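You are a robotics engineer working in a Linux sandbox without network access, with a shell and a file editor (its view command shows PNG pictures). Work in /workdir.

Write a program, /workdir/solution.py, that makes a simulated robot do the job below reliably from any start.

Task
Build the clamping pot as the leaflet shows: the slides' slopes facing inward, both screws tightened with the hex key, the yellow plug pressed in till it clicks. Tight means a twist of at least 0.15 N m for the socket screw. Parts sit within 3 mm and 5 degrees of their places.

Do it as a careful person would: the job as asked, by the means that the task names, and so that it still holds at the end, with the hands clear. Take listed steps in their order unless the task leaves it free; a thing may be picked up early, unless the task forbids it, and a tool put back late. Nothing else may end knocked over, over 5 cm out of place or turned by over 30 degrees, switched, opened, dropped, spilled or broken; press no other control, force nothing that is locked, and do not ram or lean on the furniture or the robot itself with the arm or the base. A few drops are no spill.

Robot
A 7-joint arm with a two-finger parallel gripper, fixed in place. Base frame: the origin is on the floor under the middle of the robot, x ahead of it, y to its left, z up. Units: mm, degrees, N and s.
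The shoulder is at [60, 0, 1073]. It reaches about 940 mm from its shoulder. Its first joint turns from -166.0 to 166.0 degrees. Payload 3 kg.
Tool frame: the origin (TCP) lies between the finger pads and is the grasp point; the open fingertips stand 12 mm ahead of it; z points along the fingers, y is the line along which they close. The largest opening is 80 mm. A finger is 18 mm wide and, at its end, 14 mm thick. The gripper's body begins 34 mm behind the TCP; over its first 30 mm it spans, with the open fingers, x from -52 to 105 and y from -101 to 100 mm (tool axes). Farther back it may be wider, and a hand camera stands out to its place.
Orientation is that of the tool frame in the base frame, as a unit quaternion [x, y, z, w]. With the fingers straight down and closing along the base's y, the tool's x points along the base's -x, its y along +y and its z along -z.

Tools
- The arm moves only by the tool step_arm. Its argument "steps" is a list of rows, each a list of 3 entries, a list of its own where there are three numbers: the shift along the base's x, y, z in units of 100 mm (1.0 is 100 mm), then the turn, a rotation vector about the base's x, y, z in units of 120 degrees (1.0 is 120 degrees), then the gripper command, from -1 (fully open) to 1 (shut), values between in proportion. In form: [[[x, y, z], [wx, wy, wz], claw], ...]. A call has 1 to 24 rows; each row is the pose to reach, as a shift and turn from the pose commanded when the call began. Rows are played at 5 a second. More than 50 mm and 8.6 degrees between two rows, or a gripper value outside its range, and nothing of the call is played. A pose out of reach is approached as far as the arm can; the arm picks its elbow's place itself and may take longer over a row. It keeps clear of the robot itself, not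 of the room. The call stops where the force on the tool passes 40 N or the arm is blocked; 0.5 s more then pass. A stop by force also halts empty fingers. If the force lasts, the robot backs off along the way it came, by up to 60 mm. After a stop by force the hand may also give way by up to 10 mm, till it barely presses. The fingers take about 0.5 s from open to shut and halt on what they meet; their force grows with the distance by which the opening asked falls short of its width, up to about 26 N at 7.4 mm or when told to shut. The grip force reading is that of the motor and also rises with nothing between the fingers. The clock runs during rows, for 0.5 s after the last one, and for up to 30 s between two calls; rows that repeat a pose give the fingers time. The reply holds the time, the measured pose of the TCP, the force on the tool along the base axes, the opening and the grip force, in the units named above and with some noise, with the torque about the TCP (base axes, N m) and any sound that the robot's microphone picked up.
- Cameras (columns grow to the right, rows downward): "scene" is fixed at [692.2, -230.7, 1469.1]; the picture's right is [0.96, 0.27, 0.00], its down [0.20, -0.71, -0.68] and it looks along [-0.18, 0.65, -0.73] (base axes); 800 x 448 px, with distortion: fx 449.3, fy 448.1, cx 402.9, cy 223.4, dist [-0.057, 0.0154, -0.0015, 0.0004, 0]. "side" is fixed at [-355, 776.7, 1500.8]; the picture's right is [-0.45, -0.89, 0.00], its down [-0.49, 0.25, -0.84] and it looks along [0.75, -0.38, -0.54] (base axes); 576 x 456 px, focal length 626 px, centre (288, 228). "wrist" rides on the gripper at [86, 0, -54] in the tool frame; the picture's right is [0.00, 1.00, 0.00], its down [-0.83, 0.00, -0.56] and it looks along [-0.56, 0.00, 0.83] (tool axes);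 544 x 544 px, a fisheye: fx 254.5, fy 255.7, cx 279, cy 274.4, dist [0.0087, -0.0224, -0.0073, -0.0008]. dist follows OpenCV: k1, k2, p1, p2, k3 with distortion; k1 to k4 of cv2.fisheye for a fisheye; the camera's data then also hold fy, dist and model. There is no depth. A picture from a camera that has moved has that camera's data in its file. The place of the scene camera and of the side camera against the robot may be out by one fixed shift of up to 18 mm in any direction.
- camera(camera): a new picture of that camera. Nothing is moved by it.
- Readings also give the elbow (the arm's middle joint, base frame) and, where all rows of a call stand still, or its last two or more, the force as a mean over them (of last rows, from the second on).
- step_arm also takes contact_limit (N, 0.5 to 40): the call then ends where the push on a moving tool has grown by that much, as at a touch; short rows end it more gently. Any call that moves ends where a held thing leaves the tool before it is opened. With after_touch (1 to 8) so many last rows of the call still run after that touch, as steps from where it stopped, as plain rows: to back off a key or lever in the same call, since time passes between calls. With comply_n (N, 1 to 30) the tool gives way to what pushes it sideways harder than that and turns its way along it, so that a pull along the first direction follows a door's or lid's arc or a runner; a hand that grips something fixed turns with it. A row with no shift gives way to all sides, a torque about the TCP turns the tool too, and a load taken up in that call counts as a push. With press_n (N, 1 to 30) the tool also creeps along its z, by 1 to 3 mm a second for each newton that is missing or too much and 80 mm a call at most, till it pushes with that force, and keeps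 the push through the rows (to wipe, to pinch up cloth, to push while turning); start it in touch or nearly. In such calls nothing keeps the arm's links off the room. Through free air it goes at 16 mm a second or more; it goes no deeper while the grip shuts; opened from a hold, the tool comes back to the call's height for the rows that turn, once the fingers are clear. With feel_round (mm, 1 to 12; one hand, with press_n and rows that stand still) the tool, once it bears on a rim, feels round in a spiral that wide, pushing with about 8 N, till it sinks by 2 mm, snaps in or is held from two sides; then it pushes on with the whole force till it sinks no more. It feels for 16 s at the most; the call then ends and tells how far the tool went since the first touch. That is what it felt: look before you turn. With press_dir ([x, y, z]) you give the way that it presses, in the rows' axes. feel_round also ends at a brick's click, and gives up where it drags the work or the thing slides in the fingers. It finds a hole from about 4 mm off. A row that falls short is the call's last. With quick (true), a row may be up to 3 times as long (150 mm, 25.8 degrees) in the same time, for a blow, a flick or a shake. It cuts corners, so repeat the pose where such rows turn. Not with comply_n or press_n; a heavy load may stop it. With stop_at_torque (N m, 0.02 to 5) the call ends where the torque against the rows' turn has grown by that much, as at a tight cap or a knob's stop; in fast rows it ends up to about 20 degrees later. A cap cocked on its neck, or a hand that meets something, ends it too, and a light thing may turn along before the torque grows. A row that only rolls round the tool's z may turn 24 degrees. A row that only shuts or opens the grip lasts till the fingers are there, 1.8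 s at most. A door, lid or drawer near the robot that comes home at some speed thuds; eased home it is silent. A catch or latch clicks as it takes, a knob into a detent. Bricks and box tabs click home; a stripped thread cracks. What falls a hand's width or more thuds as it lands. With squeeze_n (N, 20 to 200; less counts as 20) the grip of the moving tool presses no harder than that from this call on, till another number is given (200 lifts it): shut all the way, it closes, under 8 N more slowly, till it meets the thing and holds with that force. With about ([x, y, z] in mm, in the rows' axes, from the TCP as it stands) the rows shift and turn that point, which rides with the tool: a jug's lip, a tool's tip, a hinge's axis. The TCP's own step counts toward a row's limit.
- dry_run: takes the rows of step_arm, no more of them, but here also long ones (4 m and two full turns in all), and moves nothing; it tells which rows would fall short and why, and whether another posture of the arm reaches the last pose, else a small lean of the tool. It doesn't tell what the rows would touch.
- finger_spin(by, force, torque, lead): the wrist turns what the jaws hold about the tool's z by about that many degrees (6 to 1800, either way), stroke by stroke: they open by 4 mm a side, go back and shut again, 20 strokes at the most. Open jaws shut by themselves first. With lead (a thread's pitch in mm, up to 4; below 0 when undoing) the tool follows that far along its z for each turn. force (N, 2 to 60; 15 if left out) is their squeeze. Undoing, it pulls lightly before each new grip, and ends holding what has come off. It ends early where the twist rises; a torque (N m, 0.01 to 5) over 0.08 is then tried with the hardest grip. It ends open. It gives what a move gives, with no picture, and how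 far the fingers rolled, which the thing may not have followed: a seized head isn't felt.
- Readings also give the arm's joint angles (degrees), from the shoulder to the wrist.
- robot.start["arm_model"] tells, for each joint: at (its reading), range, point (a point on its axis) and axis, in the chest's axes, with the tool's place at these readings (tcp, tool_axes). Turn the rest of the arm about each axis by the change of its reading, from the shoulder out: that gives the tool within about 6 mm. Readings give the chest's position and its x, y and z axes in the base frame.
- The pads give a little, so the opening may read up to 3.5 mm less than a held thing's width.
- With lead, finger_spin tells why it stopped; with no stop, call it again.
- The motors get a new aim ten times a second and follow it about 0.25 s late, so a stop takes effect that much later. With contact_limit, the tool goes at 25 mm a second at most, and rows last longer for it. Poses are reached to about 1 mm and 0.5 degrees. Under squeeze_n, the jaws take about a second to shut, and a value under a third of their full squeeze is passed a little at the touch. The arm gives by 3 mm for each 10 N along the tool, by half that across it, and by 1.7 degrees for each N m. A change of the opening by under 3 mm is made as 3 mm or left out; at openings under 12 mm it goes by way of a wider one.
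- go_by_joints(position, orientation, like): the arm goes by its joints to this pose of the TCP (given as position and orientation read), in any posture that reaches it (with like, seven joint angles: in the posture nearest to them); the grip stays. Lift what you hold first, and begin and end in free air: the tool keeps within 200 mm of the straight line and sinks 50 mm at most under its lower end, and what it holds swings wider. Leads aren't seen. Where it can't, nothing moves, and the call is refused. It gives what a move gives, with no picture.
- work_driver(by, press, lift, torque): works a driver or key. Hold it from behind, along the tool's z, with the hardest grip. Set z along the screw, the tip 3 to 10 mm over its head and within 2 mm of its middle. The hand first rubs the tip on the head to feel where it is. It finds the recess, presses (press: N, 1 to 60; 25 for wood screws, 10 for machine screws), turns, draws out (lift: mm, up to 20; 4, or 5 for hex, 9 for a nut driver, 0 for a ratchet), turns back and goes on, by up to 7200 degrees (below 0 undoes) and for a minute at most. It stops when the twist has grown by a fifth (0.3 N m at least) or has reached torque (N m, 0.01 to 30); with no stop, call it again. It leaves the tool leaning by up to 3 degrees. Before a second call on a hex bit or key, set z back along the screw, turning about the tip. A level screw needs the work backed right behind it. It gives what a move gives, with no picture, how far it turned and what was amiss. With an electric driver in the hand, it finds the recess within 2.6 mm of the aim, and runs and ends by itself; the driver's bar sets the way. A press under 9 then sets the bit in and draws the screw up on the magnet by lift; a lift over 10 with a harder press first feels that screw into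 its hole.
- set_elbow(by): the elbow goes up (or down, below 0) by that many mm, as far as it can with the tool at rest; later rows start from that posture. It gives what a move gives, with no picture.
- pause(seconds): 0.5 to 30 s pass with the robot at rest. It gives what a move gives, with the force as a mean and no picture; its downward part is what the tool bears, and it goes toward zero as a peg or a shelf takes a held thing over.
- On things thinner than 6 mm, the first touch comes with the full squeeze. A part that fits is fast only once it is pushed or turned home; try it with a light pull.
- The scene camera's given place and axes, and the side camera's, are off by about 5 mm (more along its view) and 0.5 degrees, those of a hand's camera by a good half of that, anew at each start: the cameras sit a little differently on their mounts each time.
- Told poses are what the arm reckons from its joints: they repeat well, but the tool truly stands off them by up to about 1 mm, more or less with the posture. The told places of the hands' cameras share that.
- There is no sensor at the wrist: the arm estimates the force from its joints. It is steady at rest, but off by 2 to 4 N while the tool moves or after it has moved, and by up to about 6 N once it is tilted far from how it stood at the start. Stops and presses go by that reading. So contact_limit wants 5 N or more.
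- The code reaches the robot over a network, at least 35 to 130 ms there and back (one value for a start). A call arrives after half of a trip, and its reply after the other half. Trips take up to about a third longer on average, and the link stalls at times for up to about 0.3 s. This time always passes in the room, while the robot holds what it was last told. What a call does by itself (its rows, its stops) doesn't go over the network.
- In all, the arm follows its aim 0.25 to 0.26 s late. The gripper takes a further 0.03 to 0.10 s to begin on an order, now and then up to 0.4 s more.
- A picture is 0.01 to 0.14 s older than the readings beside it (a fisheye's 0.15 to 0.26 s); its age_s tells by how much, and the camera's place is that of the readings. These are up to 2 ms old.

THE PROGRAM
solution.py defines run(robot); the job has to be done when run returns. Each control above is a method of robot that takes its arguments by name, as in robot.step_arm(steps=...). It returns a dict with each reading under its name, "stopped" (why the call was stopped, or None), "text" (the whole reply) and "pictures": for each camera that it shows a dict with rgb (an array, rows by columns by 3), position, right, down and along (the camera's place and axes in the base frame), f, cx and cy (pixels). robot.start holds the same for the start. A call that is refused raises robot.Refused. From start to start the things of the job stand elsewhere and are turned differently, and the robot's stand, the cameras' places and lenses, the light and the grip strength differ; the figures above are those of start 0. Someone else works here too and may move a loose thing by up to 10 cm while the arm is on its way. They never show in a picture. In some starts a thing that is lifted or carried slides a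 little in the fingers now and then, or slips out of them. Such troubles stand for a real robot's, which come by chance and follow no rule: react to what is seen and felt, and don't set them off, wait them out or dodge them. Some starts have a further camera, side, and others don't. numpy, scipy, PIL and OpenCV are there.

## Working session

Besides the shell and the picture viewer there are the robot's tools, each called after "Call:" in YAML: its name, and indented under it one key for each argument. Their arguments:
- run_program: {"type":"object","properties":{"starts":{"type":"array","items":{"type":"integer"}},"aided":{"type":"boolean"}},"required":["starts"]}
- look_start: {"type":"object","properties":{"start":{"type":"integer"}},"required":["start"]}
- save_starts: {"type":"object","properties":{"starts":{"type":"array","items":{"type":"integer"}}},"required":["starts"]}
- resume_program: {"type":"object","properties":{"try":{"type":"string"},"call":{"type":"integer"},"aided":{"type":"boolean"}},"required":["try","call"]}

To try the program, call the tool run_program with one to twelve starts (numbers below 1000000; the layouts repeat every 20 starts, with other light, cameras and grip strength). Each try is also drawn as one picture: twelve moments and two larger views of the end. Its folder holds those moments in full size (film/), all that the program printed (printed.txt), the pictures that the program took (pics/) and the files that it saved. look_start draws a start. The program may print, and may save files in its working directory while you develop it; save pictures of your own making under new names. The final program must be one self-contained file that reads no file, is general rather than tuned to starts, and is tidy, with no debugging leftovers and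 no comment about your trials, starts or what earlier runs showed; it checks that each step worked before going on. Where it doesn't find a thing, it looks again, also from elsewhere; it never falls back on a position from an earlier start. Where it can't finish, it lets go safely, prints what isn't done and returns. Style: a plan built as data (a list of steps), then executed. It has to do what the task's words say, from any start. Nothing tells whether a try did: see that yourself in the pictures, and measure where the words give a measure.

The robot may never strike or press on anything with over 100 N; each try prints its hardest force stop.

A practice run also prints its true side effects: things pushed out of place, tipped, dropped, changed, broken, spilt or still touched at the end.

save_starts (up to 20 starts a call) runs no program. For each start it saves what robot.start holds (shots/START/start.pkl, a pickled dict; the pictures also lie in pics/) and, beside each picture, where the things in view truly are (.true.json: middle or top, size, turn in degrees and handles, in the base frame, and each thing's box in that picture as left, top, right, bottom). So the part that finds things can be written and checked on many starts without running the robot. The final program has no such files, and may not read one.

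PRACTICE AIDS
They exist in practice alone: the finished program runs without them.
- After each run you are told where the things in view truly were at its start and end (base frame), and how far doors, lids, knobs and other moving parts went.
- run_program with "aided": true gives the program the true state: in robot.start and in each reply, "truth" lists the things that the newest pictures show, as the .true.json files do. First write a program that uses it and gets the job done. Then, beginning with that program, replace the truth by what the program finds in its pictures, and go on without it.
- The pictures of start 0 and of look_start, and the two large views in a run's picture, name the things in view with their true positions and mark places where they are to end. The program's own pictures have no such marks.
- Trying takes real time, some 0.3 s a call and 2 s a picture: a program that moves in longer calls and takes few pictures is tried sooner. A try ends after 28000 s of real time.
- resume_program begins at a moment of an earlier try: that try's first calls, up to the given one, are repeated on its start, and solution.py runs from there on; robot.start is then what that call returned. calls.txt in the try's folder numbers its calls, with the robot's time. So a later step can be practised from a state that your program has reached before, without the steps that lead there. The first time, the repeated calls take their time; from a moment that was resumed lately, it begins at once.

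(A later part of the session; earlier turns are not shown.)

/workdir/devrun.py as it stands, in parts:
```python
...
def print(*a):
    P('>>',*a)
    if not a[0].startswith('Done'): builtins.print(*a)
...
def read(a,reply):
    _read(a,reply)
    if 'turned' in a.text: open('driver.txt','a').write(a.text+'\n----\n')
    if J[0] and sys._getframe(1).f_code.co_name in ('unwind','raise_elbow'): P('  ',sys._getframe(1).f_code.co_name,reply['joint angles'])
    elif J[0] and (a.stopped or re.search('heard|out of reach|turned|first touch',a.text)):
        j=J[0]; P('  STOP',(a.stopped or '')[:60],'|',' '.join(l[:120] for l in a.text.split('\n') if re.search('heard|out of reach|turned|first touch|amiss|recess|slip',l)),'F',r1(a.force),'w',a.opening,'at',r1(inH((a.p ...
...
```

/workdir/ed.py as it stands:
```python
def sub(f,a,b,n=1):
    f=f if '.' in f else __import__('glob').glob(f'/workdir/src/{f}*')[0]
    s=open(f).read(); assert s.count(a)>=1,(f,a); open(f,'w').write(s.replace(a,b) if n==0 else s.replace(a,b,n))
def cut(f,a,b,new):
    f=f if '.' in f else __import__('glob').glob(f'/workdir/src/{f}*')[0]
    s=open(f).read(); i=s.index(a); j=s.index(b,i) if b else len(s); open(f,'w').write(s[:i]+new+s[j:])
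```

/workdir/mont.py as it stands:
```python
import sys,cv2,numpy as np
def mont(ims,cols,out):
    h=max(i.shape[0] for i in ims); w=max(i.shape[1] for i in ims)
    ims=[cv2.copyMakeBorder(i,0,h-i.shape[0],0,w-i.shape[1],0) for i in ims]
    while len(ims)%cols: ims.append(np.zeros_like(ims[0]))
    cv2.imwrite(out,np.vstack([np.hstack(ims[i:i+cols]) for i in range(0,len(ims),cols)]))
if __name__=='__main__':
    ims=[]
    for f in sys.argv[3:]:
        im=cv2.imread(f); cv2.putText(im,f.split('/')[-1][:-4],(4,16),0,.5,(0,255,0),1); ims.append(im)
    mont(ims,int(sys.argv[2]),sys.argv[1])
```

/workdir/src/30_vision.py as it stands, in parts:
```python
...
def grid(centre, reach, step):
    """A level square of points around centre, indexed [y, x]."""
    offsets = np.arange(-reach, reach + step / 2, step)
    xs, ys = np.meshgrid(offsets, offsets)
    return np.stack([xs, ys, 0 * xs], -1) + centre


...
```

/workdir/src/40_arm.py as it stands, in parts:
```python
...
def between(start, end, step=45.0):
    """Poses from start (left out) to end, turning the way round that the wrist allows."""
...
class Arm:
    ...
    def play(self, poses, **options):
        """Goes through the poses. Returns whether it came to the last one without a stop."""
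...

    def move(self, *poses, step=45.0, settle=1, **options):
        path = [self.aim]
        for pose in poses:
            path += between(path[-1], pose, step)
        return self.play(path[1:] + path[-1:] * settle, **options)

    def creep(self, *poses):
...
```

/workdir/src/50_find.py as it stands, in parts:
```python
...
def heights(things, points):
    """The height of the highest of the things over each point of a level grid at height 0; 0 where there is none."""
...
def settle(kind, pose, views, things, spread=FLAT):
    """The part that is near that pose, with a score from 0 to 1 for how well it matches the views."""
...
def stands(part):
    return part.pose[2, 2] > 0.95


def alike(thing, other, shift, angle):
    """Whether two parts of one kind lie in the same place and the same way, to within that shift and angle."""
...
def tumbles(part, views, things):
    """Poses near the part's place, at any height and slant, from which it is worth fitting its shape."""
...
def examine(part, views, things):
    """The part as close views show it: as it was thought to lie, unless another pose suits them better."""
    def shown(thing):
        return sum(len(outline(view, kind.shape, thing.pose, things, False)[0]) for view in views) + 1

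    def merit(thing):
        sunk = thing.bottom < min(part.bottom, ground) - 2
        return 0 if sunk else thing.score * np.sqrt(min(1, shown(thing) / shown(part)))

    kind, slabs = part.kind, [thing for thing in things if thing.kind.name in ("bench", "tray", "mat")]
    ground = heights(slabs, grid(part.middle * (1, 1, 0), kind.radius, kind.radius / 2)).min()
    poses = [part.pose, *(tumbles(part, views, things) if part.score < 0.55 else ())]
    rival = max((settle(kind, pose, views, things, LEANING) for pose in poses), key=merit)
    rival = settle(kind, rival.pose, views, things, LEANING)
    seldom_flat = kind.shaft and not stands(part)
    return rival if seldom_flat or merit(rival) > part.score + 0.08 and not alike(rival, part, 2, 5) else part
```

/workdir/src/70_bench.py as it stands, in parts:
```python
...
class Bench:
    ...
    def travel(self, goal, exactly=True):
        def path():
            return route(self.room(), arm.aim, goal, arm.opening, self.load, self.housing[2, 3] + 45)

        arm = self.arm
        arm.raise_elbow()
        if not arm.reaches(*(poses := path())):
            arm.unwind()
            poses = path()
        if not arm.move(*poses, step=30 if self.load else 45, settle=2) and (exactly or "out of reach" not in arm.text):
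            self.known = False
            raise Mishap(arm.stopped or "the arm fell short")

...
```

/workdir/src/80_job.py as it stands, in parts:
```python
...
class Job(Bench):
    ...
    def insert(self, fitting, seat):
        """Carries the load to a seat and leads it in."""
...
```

```bash
cd /workdir && cat > /tmp/e2.py <<'E'
import sys; sys.path.insert(0,'/workdir')
from ed import *
cut('50','''    kind, slabs = part.kind, [thing''',None,'''    kind, slabs = part.kind, [thing for thing in things if thing.kind.name in ("bench", "tray", "mat")]
    seldom_flat = kind.shaft and not stands(part)
    if part.score > 0.5 and not seldom_flat:
        return part
    ground = heights(slabs, grid(part.middle * (1, 1, 0), kind.radius, kind.radius / 2)).min()
    poses = [part.pose, *(tumbles(part, views, things) if part.score < 0.55 else ())]
    rival = max((settle(kind, pose, views, things, LEANING) for pose in poses), key=merit)
    rival = settle(kind, rival.pose, views, things, LEANING)
    return rival if seldom_flat or merit(rival) > part.score + 0.08 and not alike(rival, part, 2, 5) else part
''')
sub('40','''    def move(self, *poses, step=45.0, settle=1, **options):
        path = [self.aim]
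        for pose in poses:
            path += between(path[-1], pose, step)
        return self.play(path[1:] + path[-1:] * settle, **options)
''','''    def move(self, *poses, step=45.0, settle=1, dwell=0, **options):
        """It dwells for so many rows at each corner, which the arm would otherwise cut, and settles at the end."""
        path = [self.aim]
        for pose in poses:
            corner = len(path) > 1 and np.linalg.norm((path[-1] - path[-2])[:3, 3]) > 3
            path += path[-1:] * dwell * corner + between(path[-1], pose, step)
        return self.play(path[1:] + path[-1:] * settle, **options)
''')
sub('70','''        if not arm.move(*poses, step=30 if self.load else 45, settle=2) and (exactly or "out of reach" not in arm.text):
''','''        arrived = arm.move(*poses, step=30 if self.load else 45, settle=2, dwell=1)
        if not arrived and (exactly or "out of reach" not in arm.text):
''')
E
python3 /tmp/e2.py; sed -n '/def move/,/def creep/p' src/40_arm.py; sed -n '/def play/,/def lose_aim/p' src/40_arm.py
```

```text
    def move(self, *poses, step=45.0, settle=1, dwell=0, **options):
        """It dwells for so many rows at each corner, which the arm would otherwise cut, and settles at the end."""
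        path = [self.aim]
        for pose in poses:
            corner = len(path) > 1 and np.linalg.norm((path[-1] - path[-2])[:3, 3]) > 3
            path += path[-1:] * dwell * corner + between(path[-1], pose, step)
        return self.play(path[1:] + path[-1:] * settle, **options)

    def creep(self, *poses):
    def play(self, poses, **options):
        """Goes through the poses. Returns whether it came to the last one without a stop."""
        for first in range(0, len(poses), 24):
            batch = poses[first:first + 24]
            self.read(self.robot.step_arm(steps=self.rows(batch), **options))
            if self.stopped or "out of reach" in self.text or "press_n" in options:
                self.lose_aim()
                return False
            self.aim = batch[-1]
            at_rest = len(batch) > 1 and batch[-2] is batch[-1] and np.linalg.norm(self.force) < 5
            if at_rest and self.adrift and np.linalg.norm(self.pose[:3, 3] - self.aim[:3, 3]) > 0.8:
                self.aim = self.pose
            self.adrift &= not at_rest
        return True

    def lose_aim(self):
```

```bash
cd /workdir && cat > /tmp/e3.py <<'E'
import sys; sys.path.insert(0,'/workdir')
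from ed import *
sub('40','''            corner = len(path) > 1 and np.linalg.norm((path[-1] - path[-2])[:3, 3]) > 3
            path += path[-1:] * dwell * corner + between(path[-1], pose, step)
''','''            if len(path) > 1 and np.linalg.norm((path[-1] - path[-2])[:3, 3]) > 3:
                path += path[-1:] * dwell
            path += between(path[-1], pose, step)
''')
E
python3 /tmp/e3.py; cat solution.py; ls resume.json; awk 'length>120' src/*.py; python3 -c "exec(open('/workdir/lib.py').read()); print('ok')"
```

```text
exec(open('/workdir/devrun.py').read())
ok
ls: cannot access 'resume.json': No such file or directory
```

Call:
run_program:
  starts: [135,136,137,139,140,141,142,143,144,145,146,154]
  aided: true

```text
start 135: the program ran to its end; ended at 1586 s after 778 calls; force stops 0; side effects: none; picture: runs/030_start135/film.png
truly, at the start (base frame, mm): pot housing middle [462.0, 526.0, 762.0], turned -57.0 degrees; bronze slide middle [293.0, 636.0, 760.0], turned -55.0 degrees; die spring middle [328.0, 614.0, 760.0], turned 54.0 degrees; bronze slide middle [293.0, 699.0, 760.0], turned 173.0 degrees; die spring middle [358.0, 655.0, 760.0], turned 54.0 degrees; bronze slide middle [340.0, 729.0, 760.0], turned -36.0 degrees; die spring middle [387.0, 695.0, 760.0], turned 54.0 degrees; bronze slide middle [369.0, 770.0, 760.0], turned -36.0 degrees; die spring middle [416.0, 736.0, 760.0], turned 54.0 degrees; centre bush middle [561.0, 391.0, 779.0], turned -45.0 degrees; pot cover middle [656.0, 423.0, 780.0], turned -45.0 degrees; dowel pin middle [451.0, 345.0, 755.0], turned 105.0 degrees; dowel pin middle [471.0, 300.0, 755.0], turned -172.0 degrees; socket screw middle [523.0, 363.0, 763.0], turned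 -45.0 degrees; socket screw middle [667.0, 291.0, 745.0], turned -3.0 degrees; chip plug middle [564.0, 260.0, 766.0], turned -45.0 degrees
truly, at the end (base frame, mm): pot housing middle [462.0, 526.0, 762.0], turned -57.0 degrees; bronze slide middle [476.0, 505.0, 785.0], turned -56.0 degrees; die spring middle [423.0, 501.0, 785.0], turned -56.0 degrees; bronze slide middle [448.0, 548.0, 785.0], turned 124.0 degrees; die spring middle [488.0, 487.0, 785.0], turned 34.0 degrees; bronze slide middle [441.0, 512.0, 785.0], turned -147.0 degrees; die spring middle [502.0, 553.0, 785.0], turned -57.0 degrees; bronze slide middle [484.0, 541.0, 785.0], turned 33.0 degrees; die spring middle [436.0, 566.0, 785.0], turned -146.0 degrees; centre bush middle [463.0, 527.0, 787.0], turned -34.0 degrees; pot cover middle [462.0, 527.0, 800.0], turned -57.0 degrees; dowel pin middle [417.0, 536.0, 788.0], turned 135.0 degrees; dowel pin middle [507.0, 518.0, 788.0], turned -45.0 degrees; socket screw middle [472.0, 571.0, 794.0], turned -163.0 degrees; socket screw middle [453.0, 481.0, 794.0], turned 161.0 degrees; chip plug middle [462.0, 527.0, 818.0], turned -8.0 degrees

start 136: the program ran to its end; ended at 1427 s after 732 calls; force stops 0; side effects: none; picture: runs/030_start136/film.png
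truly, at the start (base frame, mm): pot housing middle [597.0, 448.0, 762.0], turned 57.0 degrees; bronze slide middle [384.0, 580.0, 760.0], turned -80.0 degrees; die spring middle [427.0, 515.0, 760.0], turned 43.0 degrees; bronze slide middle [424.0, 592.0, 760.0], turned -46.0 degrees; die spring middle [464.0, 550.0, 760.0], turned 43.0 degrees; bronze slide middle [460.0, 626.0, 760.0], turned -46.0 degrees; die spring middle [500.0, 584.0, 760.0], turned 43.0 degrees; bronze slide middle [479.0, 691.0, 760.0], turned 68.0 degrees; die spring middle [536.0, 619.0, 760.0], turned 43.0 degrees; centre bush middle [667.0, 285.0, 779.0], turned -45.0 degrees; pot cover middle [762.0, 317.0, 780.0], turned -45.0 degrees; dowel pin middle [620.0, 301.0, 755.0], turned -90.0 degrees; dowel pin middle [553.0, 223.0, 755.0], turned 54.0 degrees; socket screw middle [629.0, 257.0, 763.0], turned -45.0 degrees; socket screw middle [658.0, 229.0, 763.0], turned -45.0 degrees; chip plug middle [676.0, 96.0, 754.0], turned 33.0 degrees
truly, at the end (base frame, mm): pot housing middle [597.0, 448.0, 762.0], turned 57.0 degrees; bronze slide middle [575.0, 463.0, 785.0], turned 147.0 degrees; die spring middle [557.0, 475.0, 785.0], turned 57.0 degrees; bronze slide middle [618.0, 434.0, 785.0], turned -33.0 degrees; die spring middle [637.0, 422.0, 785.0], turned 57.0 degrees; bronze slide middle [582.0, 426.0, 785.0], turned -123.0 degrees; die spring middle [622.0, 488.0, 785.0], turned -33.0 degrees; bronze slide middle [611.0, 470.0, 785.0], turned 57.0 degrees; die spring middle [570.0, 408.0, 785.0], turned 147.0 degrees; centre bush middle [596.0, 448.0, 787.0], turned -39.0 degrees; pot cover middle [597.0, 448.0, 800.0], turned 57.0 degrees; dowel pin middle [587.0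, 493.0, 787.0], turned -131.0 degrees; dowel pin middle [606.0, 403.0, 787.0], turned 138.0 degrees; socket screw middle [642.0, 457.0, 794.0], turned 144.0 degrees; socket screw middle [552.0, 439.0, 794.0], turned -115.0 degrees; chip plug middle [597.0, 448.0, 818.0], turned -3.0 degrees

start 137: the program ran to its end; ended at 1697 s after 877 calls; force stops 0; side effects: none; picture: runs/030_start137/film.png
truly, at the start (base frame, mm): pot housing middle [567.0, 418.0, 762.0], turned -57.0 degrees; bronze slide middle [465.0, 634.0, 760.0], turned 154.0 degrees; die spring middle [416.0, 489.0, 760.0], turned 45.0 degrees; bronze slide middle [369.0, 525.0, 760.0], turned 107.0 degrees; die spring middle [451.0, 525.0, 760.0], turned 45.0 degrees; bronze slide middle [446.0, 601.0, 760.0], turned -45.0 degrees; die spring middle [487.0, 560.0, 760.0], turned 45.0 degrees; bronze slide middle [373.0, 610.0, 751.0], turned -47.0 degrees; die spring middle [522.0, 595.0, 760.0], turned 45.0 degrees; centre bush middle [667.0, 285.0, 779.0], turned -45.0 degrees; pot cover middle [762.0, 317.0, 780.0], turned -45.0 degrees; dowel pin middle [603.0, 165.0, 755.0], turned -57.0 degrees; dowel pin middle [634.0, 140.0, 755.0], turned -127.0 degrees; socket screw middle [629.0, 257.0, 763.0], turned -45.0 degrees; socket screw middle [730.0, 154.0, 745.0], turned -17.0 degrees; chip plug middle [670.0, 154.0, 766.0], turned -45.0 degrees
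truly, at the end (base frame, mm): pot housing middle [567.0, 418.0, 762.0], turned -57.0 degrees; bronze slide middle [553.0, 440.0, 785.0], turned 124.0 degrees; die spring middle [607.0, 444.0, 785.0], turned -57.0 degrees; bronze slide middle [589.0, 432.0, 785.0], turned 33.0 degrees; die spring middle [527.0, 392.0, 785.0], turned -57.0 degrees; bronze slide middle [545.0, 404.0, 785.0], turned -147.0 degrees; die spring middle [593.0, 378.0, 785.0], turned 33.0 degrees; bronze slide middle [581.0, 396.0, 785.0], turned -57.0 degrees; die spring middle [541.0, 458.0, 785.0], turned 34.0 degrees; centre bush middle [567.0, 418.0, 787.0], turned -47.0 degrees; pot cover middle [567.0, 418.0, 800.0], turned -57.0 degrees; dowel pin middle [612.0, 409.0, 787.0], turned 65.0 degrees; dowel pin middle [522.0, 428.0, 787.0], turned 175.0 degrees; socket screw middle [577.0, 463.0, 794.0], turned -65.0 degrees; socket screw middle [557.0, 373.0, 794.0], turned 161.0 degrees; chip plug middle [567.0, 418.0, 818.0], turned -22.0 degrees
Mishap: no slide could be taken.

start 139: the program ran to its end; ended at 2200 s after 953 calls; force stops 1, the hardest at 40 N; side effects: none; picture: runs/030_start139/film.png
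truly, at the start (base frame, mm): pot housing middle [485.0, 411.0, 762.0], turned -49.0 degrees; bronze slide middle [308.0, 599.0, 748.0], turned -142.0 degrees; die spring middle [348.0, 482.0, 760.0], turned 46.0 degrees; bronze slide middle [344.0, 546.0, 760.0], turned -127.0 degrees; die spring middle [383.0, 518.0, 760.0], turned 46.0 degrees; bronze slide middle [333.0, 619.0, 748.0], turned 77.0 degrees; die spring middle [418.0, 554.0, 760.0], turned 46.0 degrees; bronze slide middle [402.0, 688.0, 748.0], turned -33.0 degrees; die spring middle [452.0, 590.0, 760.0], turned 46.0 degrees; centre bush middle [596.0, 285.0, 779.0], turned -45.0 degrees; pot cover middle [692.0, 317.0, 780.0], turned -45.0 degrees; dowel pin middle [575.0, 329.0, 755.0], turned -80.0 degrees; dowel pin middle [544.0, 295.0, 755.0], turned -44.0 degrees; socket screw middle [559.0, 257.0, 763.0], turned -45.0 degrees; socket screw middle [761.0, 249.0, 745.0], turned -157.0 degrees; chip plug middle [600.0, 154.0, 766.0], turned -45.0 degrees
truly, at the end (base frame, mm): pot housing middle [485.0, 411.0, 762.0], turned -49.0 degrees; bronze slide middle [468.0, 430.0, 785.0], turned 132.0 degrees; die spring middle [453.0, 446.0, 785.0], turned 42.0 degrees; bronze slide middle [465.0, 394.0, 785.0], turned -139.0 degrees; die spring middle [520.0, 442.0, 785.0], turned -48.0 degrees; bronze slide middle [505.0, 428.0, 785.0], turned 42.0 degrees; die spring middle [449.0, 379.0, 785.0], turned -49.0 degrees; bronze slide middle [502.0, 391.0, 785.0], turned -48.0 degrees; die spring middle [516.0, 375.0, 785.0], turned 43.0 degrees; centre bush middle [485.0, 410.0, 787.0], turned -47.0 degrees; pot cover middle [485.0, 410.0, 800.0], turned -49.0 degrees; dowel pin middle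 [531.0, 408.0, 787.0], turned 141.0 degrees; dowel pin middle [439.0, 413.0, 787.0], turned -1.0 degrees; socket screw middle [488.0, 456.0, 794.0], turned -66.0 degrees; socket screw middle [482.0, 365.0, 794.0], turned -175.0 degrees; chip plug middle [485.0, 410.0, 818.0], turned -25.0 degrees
Mishap: the spring did not go in.
Mishap: the key did not get the screw tight.
Mishap: the key has swung in the fingers.

start 140: the program ran to its end; ended at 1627 s after 808 calls; force stops 0; side effects: none; picture: runs/030_start140/film.png
truly, at the start (base frame, mm): pot housing middle [621.0, 444.0, 762.0], turned -44.0 degrees; bronze slide middle [428.0, 595.0, 760.0], turned -149.0 degrees; die spring middle [387.0, 491.0, 760.0], turned 28.0 degrees; bronze slide middle [385.0, 585.0, 760.0], turned -141.0 degrees; die spring middle [431.0, 515.0, 760.0], turned 28.0 degrees; bronze slide middle [456.0, 621.0, 760.0], turned -96.0 degrees; die spring middle [475.0, 539.0, 760.0], turned 28.0 degrees; bronze slide middle [518.0, 617.0, 760.0], turned 63.0 degrees; die spring middle [519.0, 563.0, 760.0], turned 28.0 degrees; centre bush middle [667.0, 285.0, 779.0], turned -45.0 degrees; pot cover middle [762.0, 317.0, 780.0], turned -45.0 degrees; dowel pin middle [623.0, 304.0, 755.0], turned 97.0 degrees; dowel pin middle [626.0, 198.0, 761.0], turned -45.0 degrees; socket screw middle [626.0, 143.0, 745.0], turned 132.0 degrees; socket screw middle [658.0, 229.0, 763.0], turned -45.0 degrees; chip plug middle [669.0, 85.0, 749.0], turned -130.0 degrees
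truly, at the end (base frame, mm): pot housing middle [621.0, 444.0, 762.0], turned -44.0 degrees; bronze slide middle [639.0, 463.0, 785.0], turned 46.0 degrees; die spring middle [587.0, 478.0, 785.0], turned 46.0 degrees; bronze slide middle [640.0, 426.0, 785.0], turned -44.0 degrees; die spring middle [588.0, 410.0, 785.0], turned -43.0 degrees; bronze slide middle [603.0, 425.0, 785.0], turned -133.0 degrees; die spring middle [655.0, 411.0, 785.0], turned 46.0 degrees; bronze slide middle [602.0, 463.0, 785.0], turned 136.0 degrees; die spring middle [654.0, 478.0, 785.0], turned -44.0 degrees; centre bush middle [621.0, 444.0, 787.0], turned 23.0 degrees; pot cover middle [621.0, 444.0, 800.0], turned -44.0 degrees; dowel pin middle [667.0, 445.0, 787.0], turned -36.0 degrees; socket screw middle [622.0, 398.0, 794.0], turned 145.0 degrees; socket screw middle [620.0, 490.0, 794.0], turned -67.0 degrees; chip plug middle [621.0, 444.0, 818.0], turned -154.0 degrees; orange hex key middle [709.0, 192.0, 799.0], turned -135.0 degrees
Mishap: stopped in row 11: the held thing left the tool; the commanded pose is now the measured one.

start 141: the program ran to its end; ended at 1748 s after 837 calls; force stops 0; side effects: none; picture: runs/030_start141/film.png
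truly, at the start (base frame, mm): pot housing middle [569.0, 396.0, 762.0], turned -44.0 degrees; bronze slide middle [399.0, 607.0, 760.0], turned -44.0 degrees; die spring middle [394.0, 462.0, 760.0], turned 47.0 degrees; bronze slide middle [340.0, 571.0, 748.0], turned 41.0 degrees; die spring middle [428.0, 499.0, 760.0], turned 47.0 degrees; bronze slide middle [419.0, 575.0, 760.0], turned -43.0 degrees; die spring middle [462.0, 536.0, 760.0], turned 47.0 degrees; bronze slide middle [510.0, 509.0, 748.0], turned 61.0 degrees; die spring middle [495.0, 572.0, 760.0], turned 47.0 degrees; centre bush middle [631.0, 249.0, 779.0], turned -45.0 degrees; pot cover middle [727.0, 281.0, 780.0], turned -45.0 degrees; dowel pin middle [651.0, 329.0, 755.0], turned 143.0 degrees; dowel pin middle [590.0, 56.0, 755.0], turned 175.0 degrees; socket screw middle [522.0, 197.0, 745.0], turned 51.0 degrees; socket screw middle [798.0, 227.0, 745.0], turned -73.0 degrees; chip plug middle [635.0, 119.0, 766.0], turned -45.0 degrees
truly, at the end (base frame, mm): pot housing middle [569.0, 396.0, 762.0], turned -44.0 degrees; bronze slide middle [551.0, 377.0, 785.0], turned -134.0 degrees; die spring middle [536.0, 362.0, 785.0], turned -44.0 degrees; bronze slide middle [587.0, 414.0, 785.0], turned 46.0 degrees; die spring middle [602.0, 430.0, 785.0], turned -44.0 degrees; bronze slide middle [587.0, 378.0, 785.0], turned -44.0 degrees; die spring middle [603.0, 363.0, 785.0], turned 46.0 degrees; bronze slide middle [550.0, 414.0, 785.0], turned 136.0 degrees; die spring middle [535.0, 429.0, 785.0], turned -134.0 degrees; centre bush middle [569.0, 396.0, 787.0], turned 24.0 degrees; pot cover middle [569.0, 396.0, 800.0], turned -44.0 degrees; dowel pin middle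 [523.0, 395.0, 787.0], turned -159.0 degrees; dowel pin middle [615.0, 396.0, 787.0], turned 146.0 degrees; socket screw middle [568.0, 442.0, 794.0], turned 4.0 degrees; socket screw middle [570.0, 350.0, 794.0], turned 164.0 degrees; chip plug middle [569.0, 396.0, 818.0], turned -24.0 degrees

start 142: the program ran to its end; ended at 1770 s after 894 calls; force stops 0; side effects: none; picture: runs/030_start142/film.png
truly, at the start (base frame, mm): pot housing middle [548.0, 380.0, 762.0], turned 130.0 degrees; bronze slide middle [401.0, 556.0, 760.0], turned -43.0 degrees; die spring middle [396.0, 460.0, 760.0], turned 52.0 degrees; bronze slide middle [363.0, 490.0, 760.0], turned -72.0 degrees; die spring middle [427.0, 500.0, 760.0], turned 52.0 degrees; bronze slide middle [337.0, 533.0, 760.0], turned -142.0 degrees; die spring middle [457.0, 539.0, 760.0], turned 52.0 degrees; bronze slide middle [463.0, 658.0, 748.0], turned -34.0 degrees; die spring middle [488.0, 579.0, 760.0], turned 52.0 degrees; centre bush middle [630.0, 259.0, 779.0], turned -44.0 degrees; pot cover middle [725.0, 292.0, 780.0], turned -44.0 degrees; dowel pin middle [562.0, 199.0, 761.0], turned -44.0 degrees; dowel pin middle [549.0, 235.0, 755.0], turned -127.0 degrees; socket screw middle [593.0, 231.0, 763.0], turned -44.0 degrees; socket screw middle [621.0, 203.0, 763.0], turned -44.0 degrees; chip plug middle [635.0, 128.0, 766.0], turned -44.0 degrees
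truly, at the end (base frame, mm): pot housing middle [548.0, 380.0, 762.0], turned 130.0 degrees; bronze slide middle [532.0, 400.0, 785.0], turned 130.0 degrees; die spring middle [584.0, 411.0, 785.0], turned -50.0 degrees; bronze slide middle [528.0, 363.0, 785.0], turned -140.0 degrees; die spring middle [579.0, 343.0, 785.0], turned 40.0 degrees; bronze slide middle [565.0, 360.0, 785.0], turned -49.0 degrees; die spring middle [517.0, 416.0, 785.0], turned 40.0 degrees; bronze slide middle [568.0, 396.0, 785.0], turned 41.0 degrees; die spring middle [512.0, 349.0, 785.0], turned 130.0 degrees; centre bush middle [548.0, 380.0, 787.0], turned -38.0 degrees; pot cover middle [548.0, 380.0, 800.0], turned -50.0 degrees; dowel pin middle [502.0, 384.0, 787.0], turned -85.0 degrees; socket screw middle [544.0, 334.0, 794.0], turned -176.0 degrees; socket screw middle [552.0, 425.0, 794.0], turned -69.0 degrees; chip plug middle [548.0, 380.0, 818.0], turned -23.0 degrees; orange hex key middle [672.0, 166.0, 800.0], turned 46.0 degrees
Mishap: the fingers met something beside the slide.
Mishap: the fingers met something beside the slide.

start 143: the program ran to its end; ended at 1895 s after 979 calls; force stops 0; side effects: none; picture: runs/030_start143/film.png
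truly, at the start (base frame, mm): pot housing middle [528.0, 511.0, 762.0], turned -45.0 degrees; bronze slide middle [319.0, 694.0, 748.0], turned 129.0 degrees; die spring middle [356.0, 558.0, 760.0], turned 45.0 degrees; bronze slide middle [343.0, 615.0, 760.0], turned -171.0 degrees; die spring middle [392.0, 594.0, 760.0], turned 45.0 degrees; bronze slide middle [384.0, 648.0, 760.0], turned 141.0 degrees; die spring middle [427.0, 629.0, 760.0], turned 45.0 degrees; bronze slide middle [388.0, 762.0, 746.0], turned 84.0 degrees; die spring middle [462.0, 665.0, 760.0], turned 45.0 degrees; centre bush middle [596.0, 356.0, 779.0], turned -45.0 degrees; pot cover middle [692.0, 387.0, 780.0], turned -45.0 degrees; dowel pin middle [540.0, 227.0, 755.0], turned 171.0 degrees; dowel pin middle [581.0, 403.0, 755.0], turned -8.0 degrees; socket screw middle [591.0, 137.0, 745.0], turned -161.0 degrees; socket screw middle [718.0, 282.0, 745.0], turned -20.0 degrees; chip plug middle [600.0, 225.0, 766.0], turned -45.0 degrees
truly, at the end (base frame, mm): pot housing middle [528.0, 511.0, 762.0], turned -45.0 degrees; bronze slide middle [546.0, 492.0, 785.0], turned -45.0 degrees; die spring middle [493.0, 477.0, 785.0], turned -45.0 degrees; bronze slide middle [509.0, 492.0, 785.0], turned -135.0 degrees; die spring middle [494.0, 544.0, 785.0], turned 44.0 degrees; bronze slide middle [546.0, 529.0, 785.0], turned 46.0 degrees; die spring middle [561.0, 545.0, 785.0], turned -45.0 degrees; bronze slide middle [509.0, 529.0, 785.0], turned 135.0 degrees; die spring middle [561.0, 477.0, 785.0], turned 46.0 degrees; centre bush middle [528.0, 511.0, 787.0], turned 54.0 degrees; pot cover middle [528.0, 510.0, 800.0], turned -45.0 degrees; dowel pin middle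 [482.0, 511.0, 787.0], turned 128.0 degrees; dowel pin middle [574.0, 511.0, 787.0], turned -144.0 degrees; socket screw middle [528.0, 557.0, 794.0], turned 156.0 degrees; socket screw middle [528.0, 465.0, 794.0], turned 142.0 degrees; chip plug middle [528.0, 510.0, 818.0], turned -19.0 degrees
Mishap: stopped in row 18: the held thing left the tool; the commanded pose is now the measured one.

start 144: the program ran to its end; ended at 1466 s after 730 calls; force stops 0; side effects: none; picture: runs/030_start144/film.png
truly, at the start (base frame, mm): pot housing middle [518.0, 492.0, 762.0], turned 67.0 degrees; bronze slide middle [355.0, 627.0, 760.0], turned -45.0 degrees; die spring middle [385.0, 599.0, 760.0], turned 45.0 degrees; bronze slide middle [324.0, 658.0, 760.0], turned 120.0 degrees; die spring middle [420.0, 635.0, 760.0], turned 45.0 degrees; bronze slide middle [415.0, 754.0, 760.0], turned -45.0 degrees; die spring middle [456.0, 670.0, 760.0], turned 45.0 degrees; bronze slide middle [464.0, 627.0, 760.0], turned 159.0 degrees; die spring middle [491.0, 706.0, 760.0], turned 45.0 degrees; centre bush middle [631.0, 391.0, 779.0], turned -45.0 degrees; pot cover middle [727.0, 423.0, 780.0], turned -45.0 degrees; dowel pin middle [686.0, 552.0, 755.0], turned -45.0 degrees; dowel pin middle [534.0, 313.0, 755.0], turned 94.0 degrees; socket screw middle [594.0, 363.0, 763.0], turned -45.0 degrees; socket screw middle [622.0, 335.0, 763.0], turned -45.0 degrees; chip plug middle [635.0, 260.0, 766.0], turned -45.0 degrees
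truly, at the end (base frame, mm): pot housing middle [518.0, 493.0, 762.0], turned 67.0 degrees; bronze slide middle [542.0, 482.0, 785.0], turned -23.0 degrees; die spring middle [562.0, 474.0, 785.0], turned -113.0 degrees; bronze slide middle [528.0, 516.0, 785.0], turned 67.0 degrees; die spring middle [474.0, 511.0, 785.0], turned 67.0 degrees; bronze slide middle [507.0, 468.0, 785.0], turned -113.0 degrees; die spring middle [536.0, 536.0, 785.0], turned -22.0 degrees; bronze slide middle [494.0, 503.0, 785.0], turned 157.0 degrees; die spring middle [499.0, 448.0, 785.0], turned -23.0 degrees; centre bush middle [518.0, 492.0, 787.0], turned 46.0 degrees; pot cover middle [518.0, 492.0, 800.0], turned 67.0 degrees; dowel pin middle [501.0, 535.0, 787.0], turned 10.0 degrees; dowel pin middle [535.0, 450.0, 787.0], turned 167.0 degrees; socket screw middle [475.0, 475.0, 794.0], turned 163.0 degrees; socket screw middle [560.0, 510.0, 794.0], turned -98.0 degrees; chip plug middle [518.0, 492.0, 819.0], turned -4.0 degrees

start 145: the program ran to its end; ended at 1523 s after 764 calls; force stops 0; side effects: none; picture: runs/030_start145/film.png
truly, at the start (base frame, mm): pot housing middle [453.0, 540.0, 762.0], turned -46.0 degrees; bronze slide middle [326.0, 672.0, 760.0], turned 25.0 degrees; die spring middle [274.0, 560.0, 760.0], turned 44.0 degrees; bronze slide middle [216.0, 610.0, 760.0], turned 86.0 degrees; die spring middle [310.0, 595.0, 760.0], turned 44.0 degrees; bronze slide middle [255.0, 669.0, 760.0], turned 46.0 degrees; die spring middle [345.0, 631.0, 760.0], turned 44.0 degrees; bronze slide middle [335.0, 745.0, 760.0], turned 71.0 degrees; die spring middle [380.0, 666.0, 760.0], turned 44.0 degrees; centre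 bush middle [525.0, 356.0, 779.0], turned -45.0 degrees; pot cover middle [621.0, 387.0, 780.0], turned -45.0 degrees; dowel pin middle [470.0, 235.0, 755.0], turned -100.0 degrees; dowel pin middle [559.0, 455.0, 755.0], turned -145.0 degrees; socket screw middle [406.0, 303.0, 745.0], turned 51.0 degrees; socket screw middle [700.0, 330.0, 745.0], turned 48.0 degrees; chip plug middle [529.0, 225.0, 766.0], turned -45.0 degrees
truly, at the end (base frame, mm): pot housing middle [453.0, 540.0, 762.0], turned -46.0 degrees; bronze slide middle [472.0, 558.0, 785.0], turned 45.0 degrees; die spring middle [487.0, 573.0, 785.0], turned -48.0 degrees; bronze slide middle [435.0, 559.0, 785.0], turned 134.0 degrees; die spring middle [419.0, 506.0, 785.0], turned -46.0 degrees; bronze slide middle [471.0, 522.0, 785.0], turned -46.0 degrees; die spring middle [486.0, 507.0, 785.0], turned 44.0 degrees; bronze slide middle [434.0, 522.0, 785.0], turned -136.0 degrees; die spring middle [420.0, 574.0, 785.0], turned 44.0 degrees; centre bush middle [452.0, 540.0, 787.0], turned -23.0 degrees; pot cover middle [453.0, 540.0, 800.0], turned -46.0 degrees; dowel pin middle [499.0, 539.0, 787.0], turned 82.0 degrees; socket screw middle [454.0, 586.0, 794.0], turned 3.0 degrees; socket screw middle [452.0, 494.0, 794.0], turned 141.0 degrees; chip plug middle [453.0, 540.0, 819.0], turned -27.0 degrees; orange hex key middle [568.0, 263.0, 799.0], turned -135.0 degrees

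start 146: the program ran to its end; ended at 1512 s after 761 calls; force stops 0; side effects: none; picture: runs/030_start146/film.png
truly, at the start (base frame, mm): pot housing middle [496.0, 366.0, 762.0], turned -48.0 degrees; bronze slide middle [289.0, 497.0, 760.0], turned -90.0 degrees; die spring middle [362.0, 439.0, 760.0], turned 52.0 degrees; bronze slide middle [316.0, 473.0, 760.0], turned 66.0 degrees; die spring middle [392.0, 479.0, 760.0], turned 52.0 degrees; bronze slide middle [373.0, 568.0, 760.0], turned 129.0 degrees; die spring middle [423.0, 518.0, 760.0], turned 52.0 degrees; bronze slide middle [431.0, 597.0, 760.0], turned -47.0 degrees; die spring middle [453.0, 558.0, 760.0], turned 52.0 degrees; centre bush middle [596.0, 214.0, 779.0], turned -45.0 degrees; pot cover middle [692.0, 246.0, 780.0], turned -45.0 degrees; dowel pin middle [625.0, 310.0, 755.0], turned 35.0 degrees; dowel pin middle [570.0, 247.0, 755.0], turned 28.0 degrees; socket screw middle [559.0, 187.0, 763.0], turned -45.0 degrees; socket screw middle [727.0, 141.0, 745.0], turned 14.0 degrees; chip plug middle [600.0, 83.0, 766.0], turned -45.0 degrees
truly, at the end (base frame, mm): pot housing middle [496.0, 366.0, 762.0], turned -48.0 degrees; bronze slide middle [513.0, 347.0, 785.0], turned -48.0 degrees; die spring middle [527.0, 331.0, 785.0], turned 42.0 degrees; bronze slide middle [479.0, 385.0, 785.0], turned 132.0 degrees; die spring middle [464.0, 401.0, 785.0], turned 42.0 degrees; bronze slide middle [515.0, 383.0, 785.0], turned 42.0 degrees; die spring middle [531.0, 397.0, 785.0], turned -48.0 degrees; bronze slide middle [477.0, 348.0, 785.0], turned -138.0 degrees; die spring middle [460.0, 334.0, 785.0], turned 132.0 degrees; centre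 bush middle [496.0, 366.0, 787.0], turned 42.0 degrees; pot cover middle [497.0, 366.0, 800.0], turned -48.0 degrees; dowel pin middle [450.0, 368.0, 787.0], turned 75.0 degrees; dowel pin middle [542.0, 363.0, 787.0], turned -106.0 degrees; socket screw middle [499.0, 412.0, 794.0], turned -71.0 degrees; socket screw middle [494.0, 320.0, 794.0], turned 141.0 degrees; chip plug middle [497.0, 366.0, 818.0], turned -16.0 degrees

start 154: the program ran to its end; ended at 1615 s after 798 calls; force stops 0; side effects: none; picture: runs/030_start154/film.png
truly, at the start (base frame, mm): pot housing middle [575.0, 348.0, 762.0], turned 69.0 degrees; bronze slide middle [371.0, 460.0, 760.0], turned -47.0 degrees; die spring middle [410.0, 417.0, 760.0], turned 43.0 degrees; bronze slide middle [407.0, 494.0, 760.0], turned -47.0 degrees; die spring middle [447.0, 451.0, 760.0], turned 43.0 degrees; bronze slide middle [412.0, 565.0, 748.0], turned -134.0 degrees; die spring middle [483.0, 485.0, 760.0], turned 43.0 degrees; bronze slide middle [374.0, 541.0, 748.0], turned -136.0 degrees; die spring middle [520.0, 519.0, 760.0], turned 43.0 degrees; centre bush middle [663.0, 167.0, 779.0], turned -39.0 degrees; pot cover middle [755.0, 208.0, 780.0], turned -39.0 degrees; dowel pin middle [601.0, 101.0, 761.0], turned -39.0 degrees; dowel pin middle [632.0, 76.0, 761.0], turned -39.0 degrees; socket screw middle [629.0, 136.0, 763.0], turned -39.0 degrees; socket screw middle [660.0, 110.0, 763.0], turned -39.0 degrees; chip plug middle [680.0, 37.0, 766.0], turned -39.0 degrees
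truly, at the end (base frame, mm): pot housing middle [575.0, 348.0, 762.0], turned 69.0 degrees; bronze slide middle [552.0, 357.0, 785.0], turned 160.0 degrees; die spring middle [620.0, 331.0, 785.0], turned -110.0 degrees; bronze slide middle [566.0, 324.0, 785.0], turned -110.0 degrees; die spring middle [532.0, 365.0, 785.0], turned -111.0 degrees; die spring middle [559.0, 304.0, 785.0], turned -20.0 degrees; bronze slide middle [585.0, 373.0, 785.0], turned 70.0 degrees; die spring middle [592.0, 393.0, 785.0], turned -20.0 degrees; centre bush middle [576.0, 348.0, 787.0], turned -43.0 degrees; pot cover middle [576.0, 348.0, 800.0], turned 69.0 degrees; dowel pin middle [594.0, 306.0, 787.0], turned 34.0 degrees; dowel pin middle [557.0, 390.0, 787.0], turned -7.0 degrees; socket screw middle [533.0, 329.0, 794.0], turned -106.0 degrees; socket screw middle [617.0, 367.0, 794.0], turned -108.0 degrees; chip plug middle [576.0, 348.0, 818.0], turned -17.0 degrees; orange hex key middle [715.0, 80.0, 800.0], turned 50.0 degrees
Mishap: the key has swung in the fingers.
```

```bash
cd /workdir; for d in runs/030_*; do echo "$d $(grep -c 'Done' $d/dev.txt) $(grep -c survey $d/dev.txt) $(grep -o snap $d/dev.txt | head -1) $(tail -1 $d/dev.txt)"; done; ls runs/030_start139; grep -n -B12 -A12 'did not get the screw' runs/030_start139/dev.txt | cut -c1-260
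```

```text
runs/030_start135 12 1 snap [1586 c778 #171] END cpu 90 wall 2042 peak MB 243
runs/030_start136 12 1 snap [1427 c732 #167] END cpu 74 wall 1816 peak MB 248
runs/030_start137 14 2 snap [1696 c877 #195] END cpu 115 wall 2015 peak MB 244
runs/030_start139 15 1 snap [2200 c953 #202] END cpu 86 wall 2614 peak MB 266
runs/030_start140 14 2 snap [1627 c808 #188] END cpu 84 wall 2006 peak MB 242
runs/030_start141 12 1 snap [1748 c837 #183] END cpu 84 wall 2185 peak MB 269
runs/030_start142 15 2 snap [1770 c894 #204] END cpu 122 wall 2094 peak MB 247
runs/030_start143 14 2 snap [1895 c979 #213] END cpu 118 wall 2219 peak MB 242
runs/030_start144 12 1 snap [1466 c730 #163] END cpu 68 wall 1894 peak MB 267
runs/030_start145 12 1 snap [1523 c764 #170] END cpu 77 wall 1946 peak MB 244
runs/030_start146 12 1 snap [1512 c761 #170] END cpu 92 wall 1890 peak MB 241
runs/030_start154 13 1 snap [1615 c798 #177] END cpu 75 wall 2066 peak MB 243
calls.txt
dev.txt
driver.txt
film
film.png
log.pkl
pics
printed.txt
solution.py
183-[1179 c719 #160]   key swing -0.4
184-[1179 c719 #160]    see 0.91 [0.2, -0.2, 0.3, 0.0, 0.0, 0.1]
185-[1249 c721 #160]   STOP  | turned: 41.0 F [1.2, 0.0, -0.2] w 17.6 at [39.2, -34.1, 36.8]
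186-[1258 c726 #161]   key swing -0.0
187-[1258 c726 #161]    see 0.91 [0.6, -0.3, 0.3, 0.0, -0.0, 0.1]
188-[1324 c728 #161]   STOP the bit has found no recess | turned: 0.0 stopped: the bit has found no recess F [0.8, 0.1, 0.1] w 17.6 at [35.9, -29.5, 31.1]
189-[1330 c732 #162]   key swing 0.4
190-[1330 c732 #162]    see 0.90 [0.4, -0.1, 0.2, 0.1, 0.0, 0.1]
191-[1377 c734 #162]   STOP the bit has found no recess | turned: 0.0 stopped: the bit has found no recess F [0.1, -0.8, 7.8] w 17.6 at [33.3, -35.5, 30.5]
192-[1382 c738 #163]   key swing 1.6
193-[1382 c738 #163]    see 0.89 [0.4, -0.7, 0.5, 0.0, 0.0, 0.1]
194-[1430 c740 #163]   STOP the bit has found no recess | turned: 0.0 stopped: the bit has found no recess F [-0.5, -0.9, 6.1] w 17.6 at [34.6, -33.0, 29.8]
195:[1433 c741 #163] >> Mishap: the key did not get the screw tight.
196-[1436 c745 #164]   key swing 2.0
197-[1441 c748 #165]    see 0.93 [0.6, 0.3, -0.2, 0.0, -0.0, -0.1]
198-[1449 c751 #165] let go at [264.7, -29.0, -37.6] F [-0.1, 0.7, 1.8] w 17.6
199-[1452 c753 #165] put back
200-[1452 c753 #165] >> Done: free the hand.
201-[1465 c763 #168] confirm key [637.9, 191.8, 837.2] 0 0.87 [0.7, -0.5, -0.8] lean 1 None
202-[1465 c764 #168] move 0/0 -> 0/0 w 18.5 40 cost 0.0  ways 1
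203-[1470 c768 #169]    close_on key 0.69 [-0.3, 0.0, -0.0] [-0.0, -0.0, -0.0] False
204-[1479 c771 #169]   closed to 17.6
205-[1479 c771 #169] took w 17.6 17.6 [0.6, 0.0, 0.1]
206-[1488 c776 #170]   key swing -0.2
207-[1488 c776 #170]    see 0.92 [0.4, -0.4, 0.2, 0.0, 0.0, 0.2]
```

```bash
cd /workdir && sed -n '170,245p' runs/030_start139/dev.txt | cut -c1-240; cat runs/030_start139/driver.txt | grep -v -E 'joint|elbow|chest|orientation' | head -80
```

```text
[1052 c677 #150]   held screw true-believed(tool) [0.1, 0.8, -0.6] tilt 2 0 w 12.3
[1052 c677 #151]    see 0.86 [0.6, -0.5, 0.6, 0.0, -0.0, 0.4]
[1057 c679 #151] let go at [-32.5, 32.7, 3.8] F [2.1, -1.2, 1.6] w 12.3
[1071 c691 #154]    fit_part screw 0.69 [0.7, 0.3, 1.0] [2.0, -3.0, 0.0] ('true', [0.2, 0.0, 0.8], 0)
[1071 c691 #154] >> Done: put the screws into their holes.
[1082 c700 #157] confirm key [637.7, 191.6, 836.9] 0 0.83 [-0.0, 0.3, -0.4] lean 1 None
[1082 c701 #157] move 0/0 -> 0/0 w 18.5 40 cost 0.0  ways 1
[1086 c705 #158]    close_on key 0.65 [0.4, 0.0, -0.0] [0.0, -0.0, 0.0] False
[1096 c708 #158]   closed to 17.6
[1096 c708 #158] took w 17.6 17.6 [0.3, 0.0, -0.2]
[1102 c712 #159]   key swing -0.8
[1102 c712 #159]    see 0.90 [0.8, -0.6, 0.4, 0.0, -0.0, 0.0]
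[1170 c714 #159]   STOP  | turned: 71.0 F [1.1, -0.8, -1.3] w 17.6 at [37.4, -33.0, 37.0]
[1179 c719 #160]   key swing -0.4
[1179 c719 #160]    see 0.91 [0.2, -0.2, 0.3, 0.0, 0.0, 0.1]
[1249 c721 #160]   STOP  | turned: 41.0 F [1.2, 0.0, -0.2] w 17.6 at [39.2, -34.1, 36.8]
[1258 c726 #161]   key swing -0.0
[1258 c726 #161]    see 0.91 [0.6, -0.3, 0.3, 0.0, -0.0, 0.1]
[1324 c728 #161]   STOP the bit has found no recess | turned: 0.0 stopped: the bit has found no recess F [0.8, 0.1, 0.1] w 17.6 at [35.9, -29.5, 31.1]
[1330 c732 #162]   key swing 0.4
[1330 c732 #162]    see 0.90 [0.4, -0.1, 0.2, 0.1, 0.0, 0.1]
[1377 c734 #162]   STOP the bit has found no recess | turned: 0.0 stopped: the bit has found no recess F [0.1, -0.8, 7.8] w 17.6 at [33.3, -35.5, 30.5]
[1382 c738 #163]   key swing 1.6
[1382 c738 #163]    see 0.89 [0.4, -0.7, 0.5, 0.0, 0.0, 0.1]
[1430 c740 #163]   STOP the bit has found no recess | turned: 0.0 stopped: the bit has found no recess F [-0.5, -0.9, 6.1] w 17.6 at [34.6, -33.0, 29.8]
[1433 c741 #163] >> Mishap: the key did not get the screw tight.
[1436 c745 #164]   key swing 2.0
[1441 c748 #165]    see 0.93 [0.6, 0.3, -0.2, 0.0, -0.0, -0.1]
[1449 c751 #165] let go at [264.7, -29.0, -37.6] F [-0.1, 0.7, 1.8] w 17.6
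[1452 c753 #165] put back
[1452 c753 #165] >> Done: free the hand.
[1465 c763 #168] confirm key [637.9, 191.8, 837.2] 0 0.87 [0.7, -0.5, -0.8] lean 1 None
[1465 c764 #168] move 0/0 -> 0/0 w 18.5 40 cost 0.0  ways 1
[1470 c768 #169]    close_on key 0.69 [-0.3, 0.0, -0.0] [-0.0, -0.0, -0.0] False
[1479 c771 #169]   closed to 17.6
[1479 c771 #169] took w 17.6 17.6 [0.6, 0.0, 0.1]
[1488 c776 #170]   key swing -0.2
[1488 c776 #170]    see 0.92 [0.4, -0.4, 0.2, 0.0, 0.0, 0.2]
[1544 c778 #170]   STOP the bit has found no recess | turned: 0.0 stopped: the bit has found no recess F [-1.2, -2.0, 5.9] w 17.6 at [30.3, -34.9, 29.7]
[1548 c782 #171]   key swing 0.4
[1548 c782 #171]    see 0.91 [0.5, -0.4, 0.3, 0.0, 0.0, 0.1]
[1612 c784 #171]   STOP  | turned: 875.0 F [0.4, 0.2, 0.0] w 17.6 at [34.5, -33.6, 27.3]
[1622 c789 #172]   key swing 0.8
[1622 c789 #172]    see 0.91 [0.7, -0.4, 0.3, 0.0, -0.0, 0.2]
[1663 c791 #172]   STOP the grip bears no more twist | turned: 179.0 F [-0.2, 1.1, 1.3] w 17.6 at [33.6, -31.3, 20.1]
[1671 c795 #173]   key swing 1.0
[1671 c795 #173]    see 0.90 [0.5, -0.8, 0.4, 0.0, 0.0, 0.1]
[1731 c797 #173]   STOP  | turned: 613.0 F [0.7, -0.5, -0.2] w 17.6 at [-30.0, 30.9, 30.2]
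[1741 c802 #174]   key swing 1.8
[1741 c802 #174]    see 0.90 [0.8, -0.6, 0.4, 0.0, -0.0, 0.2]
[1773 c804 #174]   STOP the bit has found no recess | turned: 130.0 stopped: the bit has found no recess F [-0.5, 1.2, -0.3] w 17.6 at [-30.7, 30.4, 28.7]
[1783 c809 #175]   key swing 2.2
[1783 c809 #175] >> Mishap: the key has swung in the fingers.
[1786 c813 #176]   key swing 2.2
[1791 c816 #177]    see 0.93 [-0.3, 0.2, -0.2, 0.0, -0.0, 0.4]
[1799 c819 #177] let go at [265.0, -28.7, -37.9] F [1.0, 0.7, 0.5] w 17.6
[1802 c821 #177] put back
[1802 c821 #177] >> Done: free the hand.
[1815 c831 #180] confirm key [638.0, 192.3, 836.9] 0 0.86 [0.4, -1.1, -0.7] lean 0 None
[1815 c832 #180] move 0/0 -> 0/0 w 18.5 40 cost 0.0  ways 1
[1825 c837 #181]    close_on key 0.69 [0.2, -0.1, 0.0] [-0.0, -0.0, -0.0] False
[1834 c840 #181]   closed to 17.6
[1834 c840 #181] took w 17.6 17.6 [0.3, 0.0, -0.2]
[1840 c844 #182]   key swing -1.0
[1840 c844 #182]    see 0.90 [0.8, -0.6, 0.4, 0.1, -0.0, 0.1]
[1906 c846 #182]   STOP the bit has found no recess | turned: 0.0 stopped: the bit has found no recess F [-0.3, -0.6, 2.1] w 17.6 at [-30.8, 26.1, 27.5]
[1913 c850 #183]   key swing -0.8
[1913 c850 #183]    see 0.90 [0.4, -0.4, 0.4, 0.1, 0.0, 0.1]
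[1978 c852 #183]   STOP the bit has found no recess | turned: 0.0 stopped: the bit has found no recess F [0.6, -0.8, 1.7] w 17.6 at [-29.2, 31.7, 27.1]
[1984 c856 #184]   key swing -0.4
[1984 c856 #184]    see 0.90 [0.6, -0.5, 0.3, 0.0, 0.0, 0.3]
[2037 c858 #184]   STOP  | turned: 433.0 F [1.7, 0.4, -1.8] w 17.6 at [-28.0, 30.0, 30.1]
[2045 c863 #185]   key swing -0.0
[2045 c863 #185]    see 0.89 [0.7, -0.4, 0.2, 0.1, -0.0, 0.1]
[2060 c865 #185]   STOP the grip bears no more twist | turned: 20.0 F [1.0, -0.2, 2.4] w 17.9 at [-31.9, 34.8, 20.2]
[2063 c866 #185] >> Done: tighten both screws with the hex key.
t: 1170.5
position: [481.1, 359.3, 917.5]
force: [1.1, -0.8, -1.3]
moment: [0.18, 0.2, -0.15]
gripper_width: 17.6
gripper_force: 23.7
stops so far: 1, the hardest at 40 N
turned: 71.0
----
t: 1249.2
position: [480.8, 358.3, 917.3]
force: [1.2, 0.0, -0.2]
moment: [-0.02, 0.16, -0.06]
gripper_width: 17.6
gripper_force: 24.2
stops so far: 1, the hardest at 40 N
turned: 41.0
----
t: 1324.5
position: [487.9, 360.2, 911.6]
force: [0.8, 0.1, 0.1]
mean force: [0.46, -0.62, 2.84]
moment: [0.11, 0.06, -0.04]
gripper_width: 17.6
gripper_force: 23.9
stops so far: 1, the hardest at 40 N
turned: 0.0
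stopped: the bit has found no recess
----
t: 1377.3
position: [483.1, 362.9, 911.0]
force: [0.1, -0.8, 7.8]
mean force: [0.71, -0.29, 4.82]
moment: [-0.02, 0.23, 0.13]
gripper_width: 17.6
gripper_force: 23.9
stops so far: 1, the hardest at 40 N
turned: 0.0
stopped: the bit has found no recess
----
t: 1430.5
position: [483.4, 364.4, 910.4]
force: [-0.5, -0.9, 6.1]
mean force: [-0.51, -0.92, 5.07]
moment: [0.17, -0.09, 0.13]
gripper_width: 17.6
gripper_force: 23.9
stops so far: 1, the hardest at 40 N
turned: 0.0
stopped: the bit has found no recess
----
t: 1543.5
position: [482.2, 363.6, 910.5]
force: [-1.2, -2.0, 5.9]
mean force: [-1.12, -1.82, 5.61]
moment: [0.23, -0.03, 0.03]
gripper_width: 17.6
gripper_force: 24.2
stops so far: 1, the hardest at 40 N
turned: 0.0
stopped: the bit has found no recess
----
t: 1611.8
position: [482.0, 362.9, 908.2]
force: [0.4, 0.2, 0.0]
moment: [0.04, 0.14, -0.18]
gripper_width: 17.6
gripper_force: 23.6
stops so far: 1, the hardest at 40 N
turned: 875.0
----
t: 1662.8
position: [482.5, 363.4, 901.0]
force: [-0.2, 1.1, 1.3]
moment: [0.27, -0.06, -0.04]
gripper_width: 17.6
gripper_force: 24.3
stops so far: 1, the hardest at 40 N
turned: 179.0
stopped: the grip bears no more twist
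```

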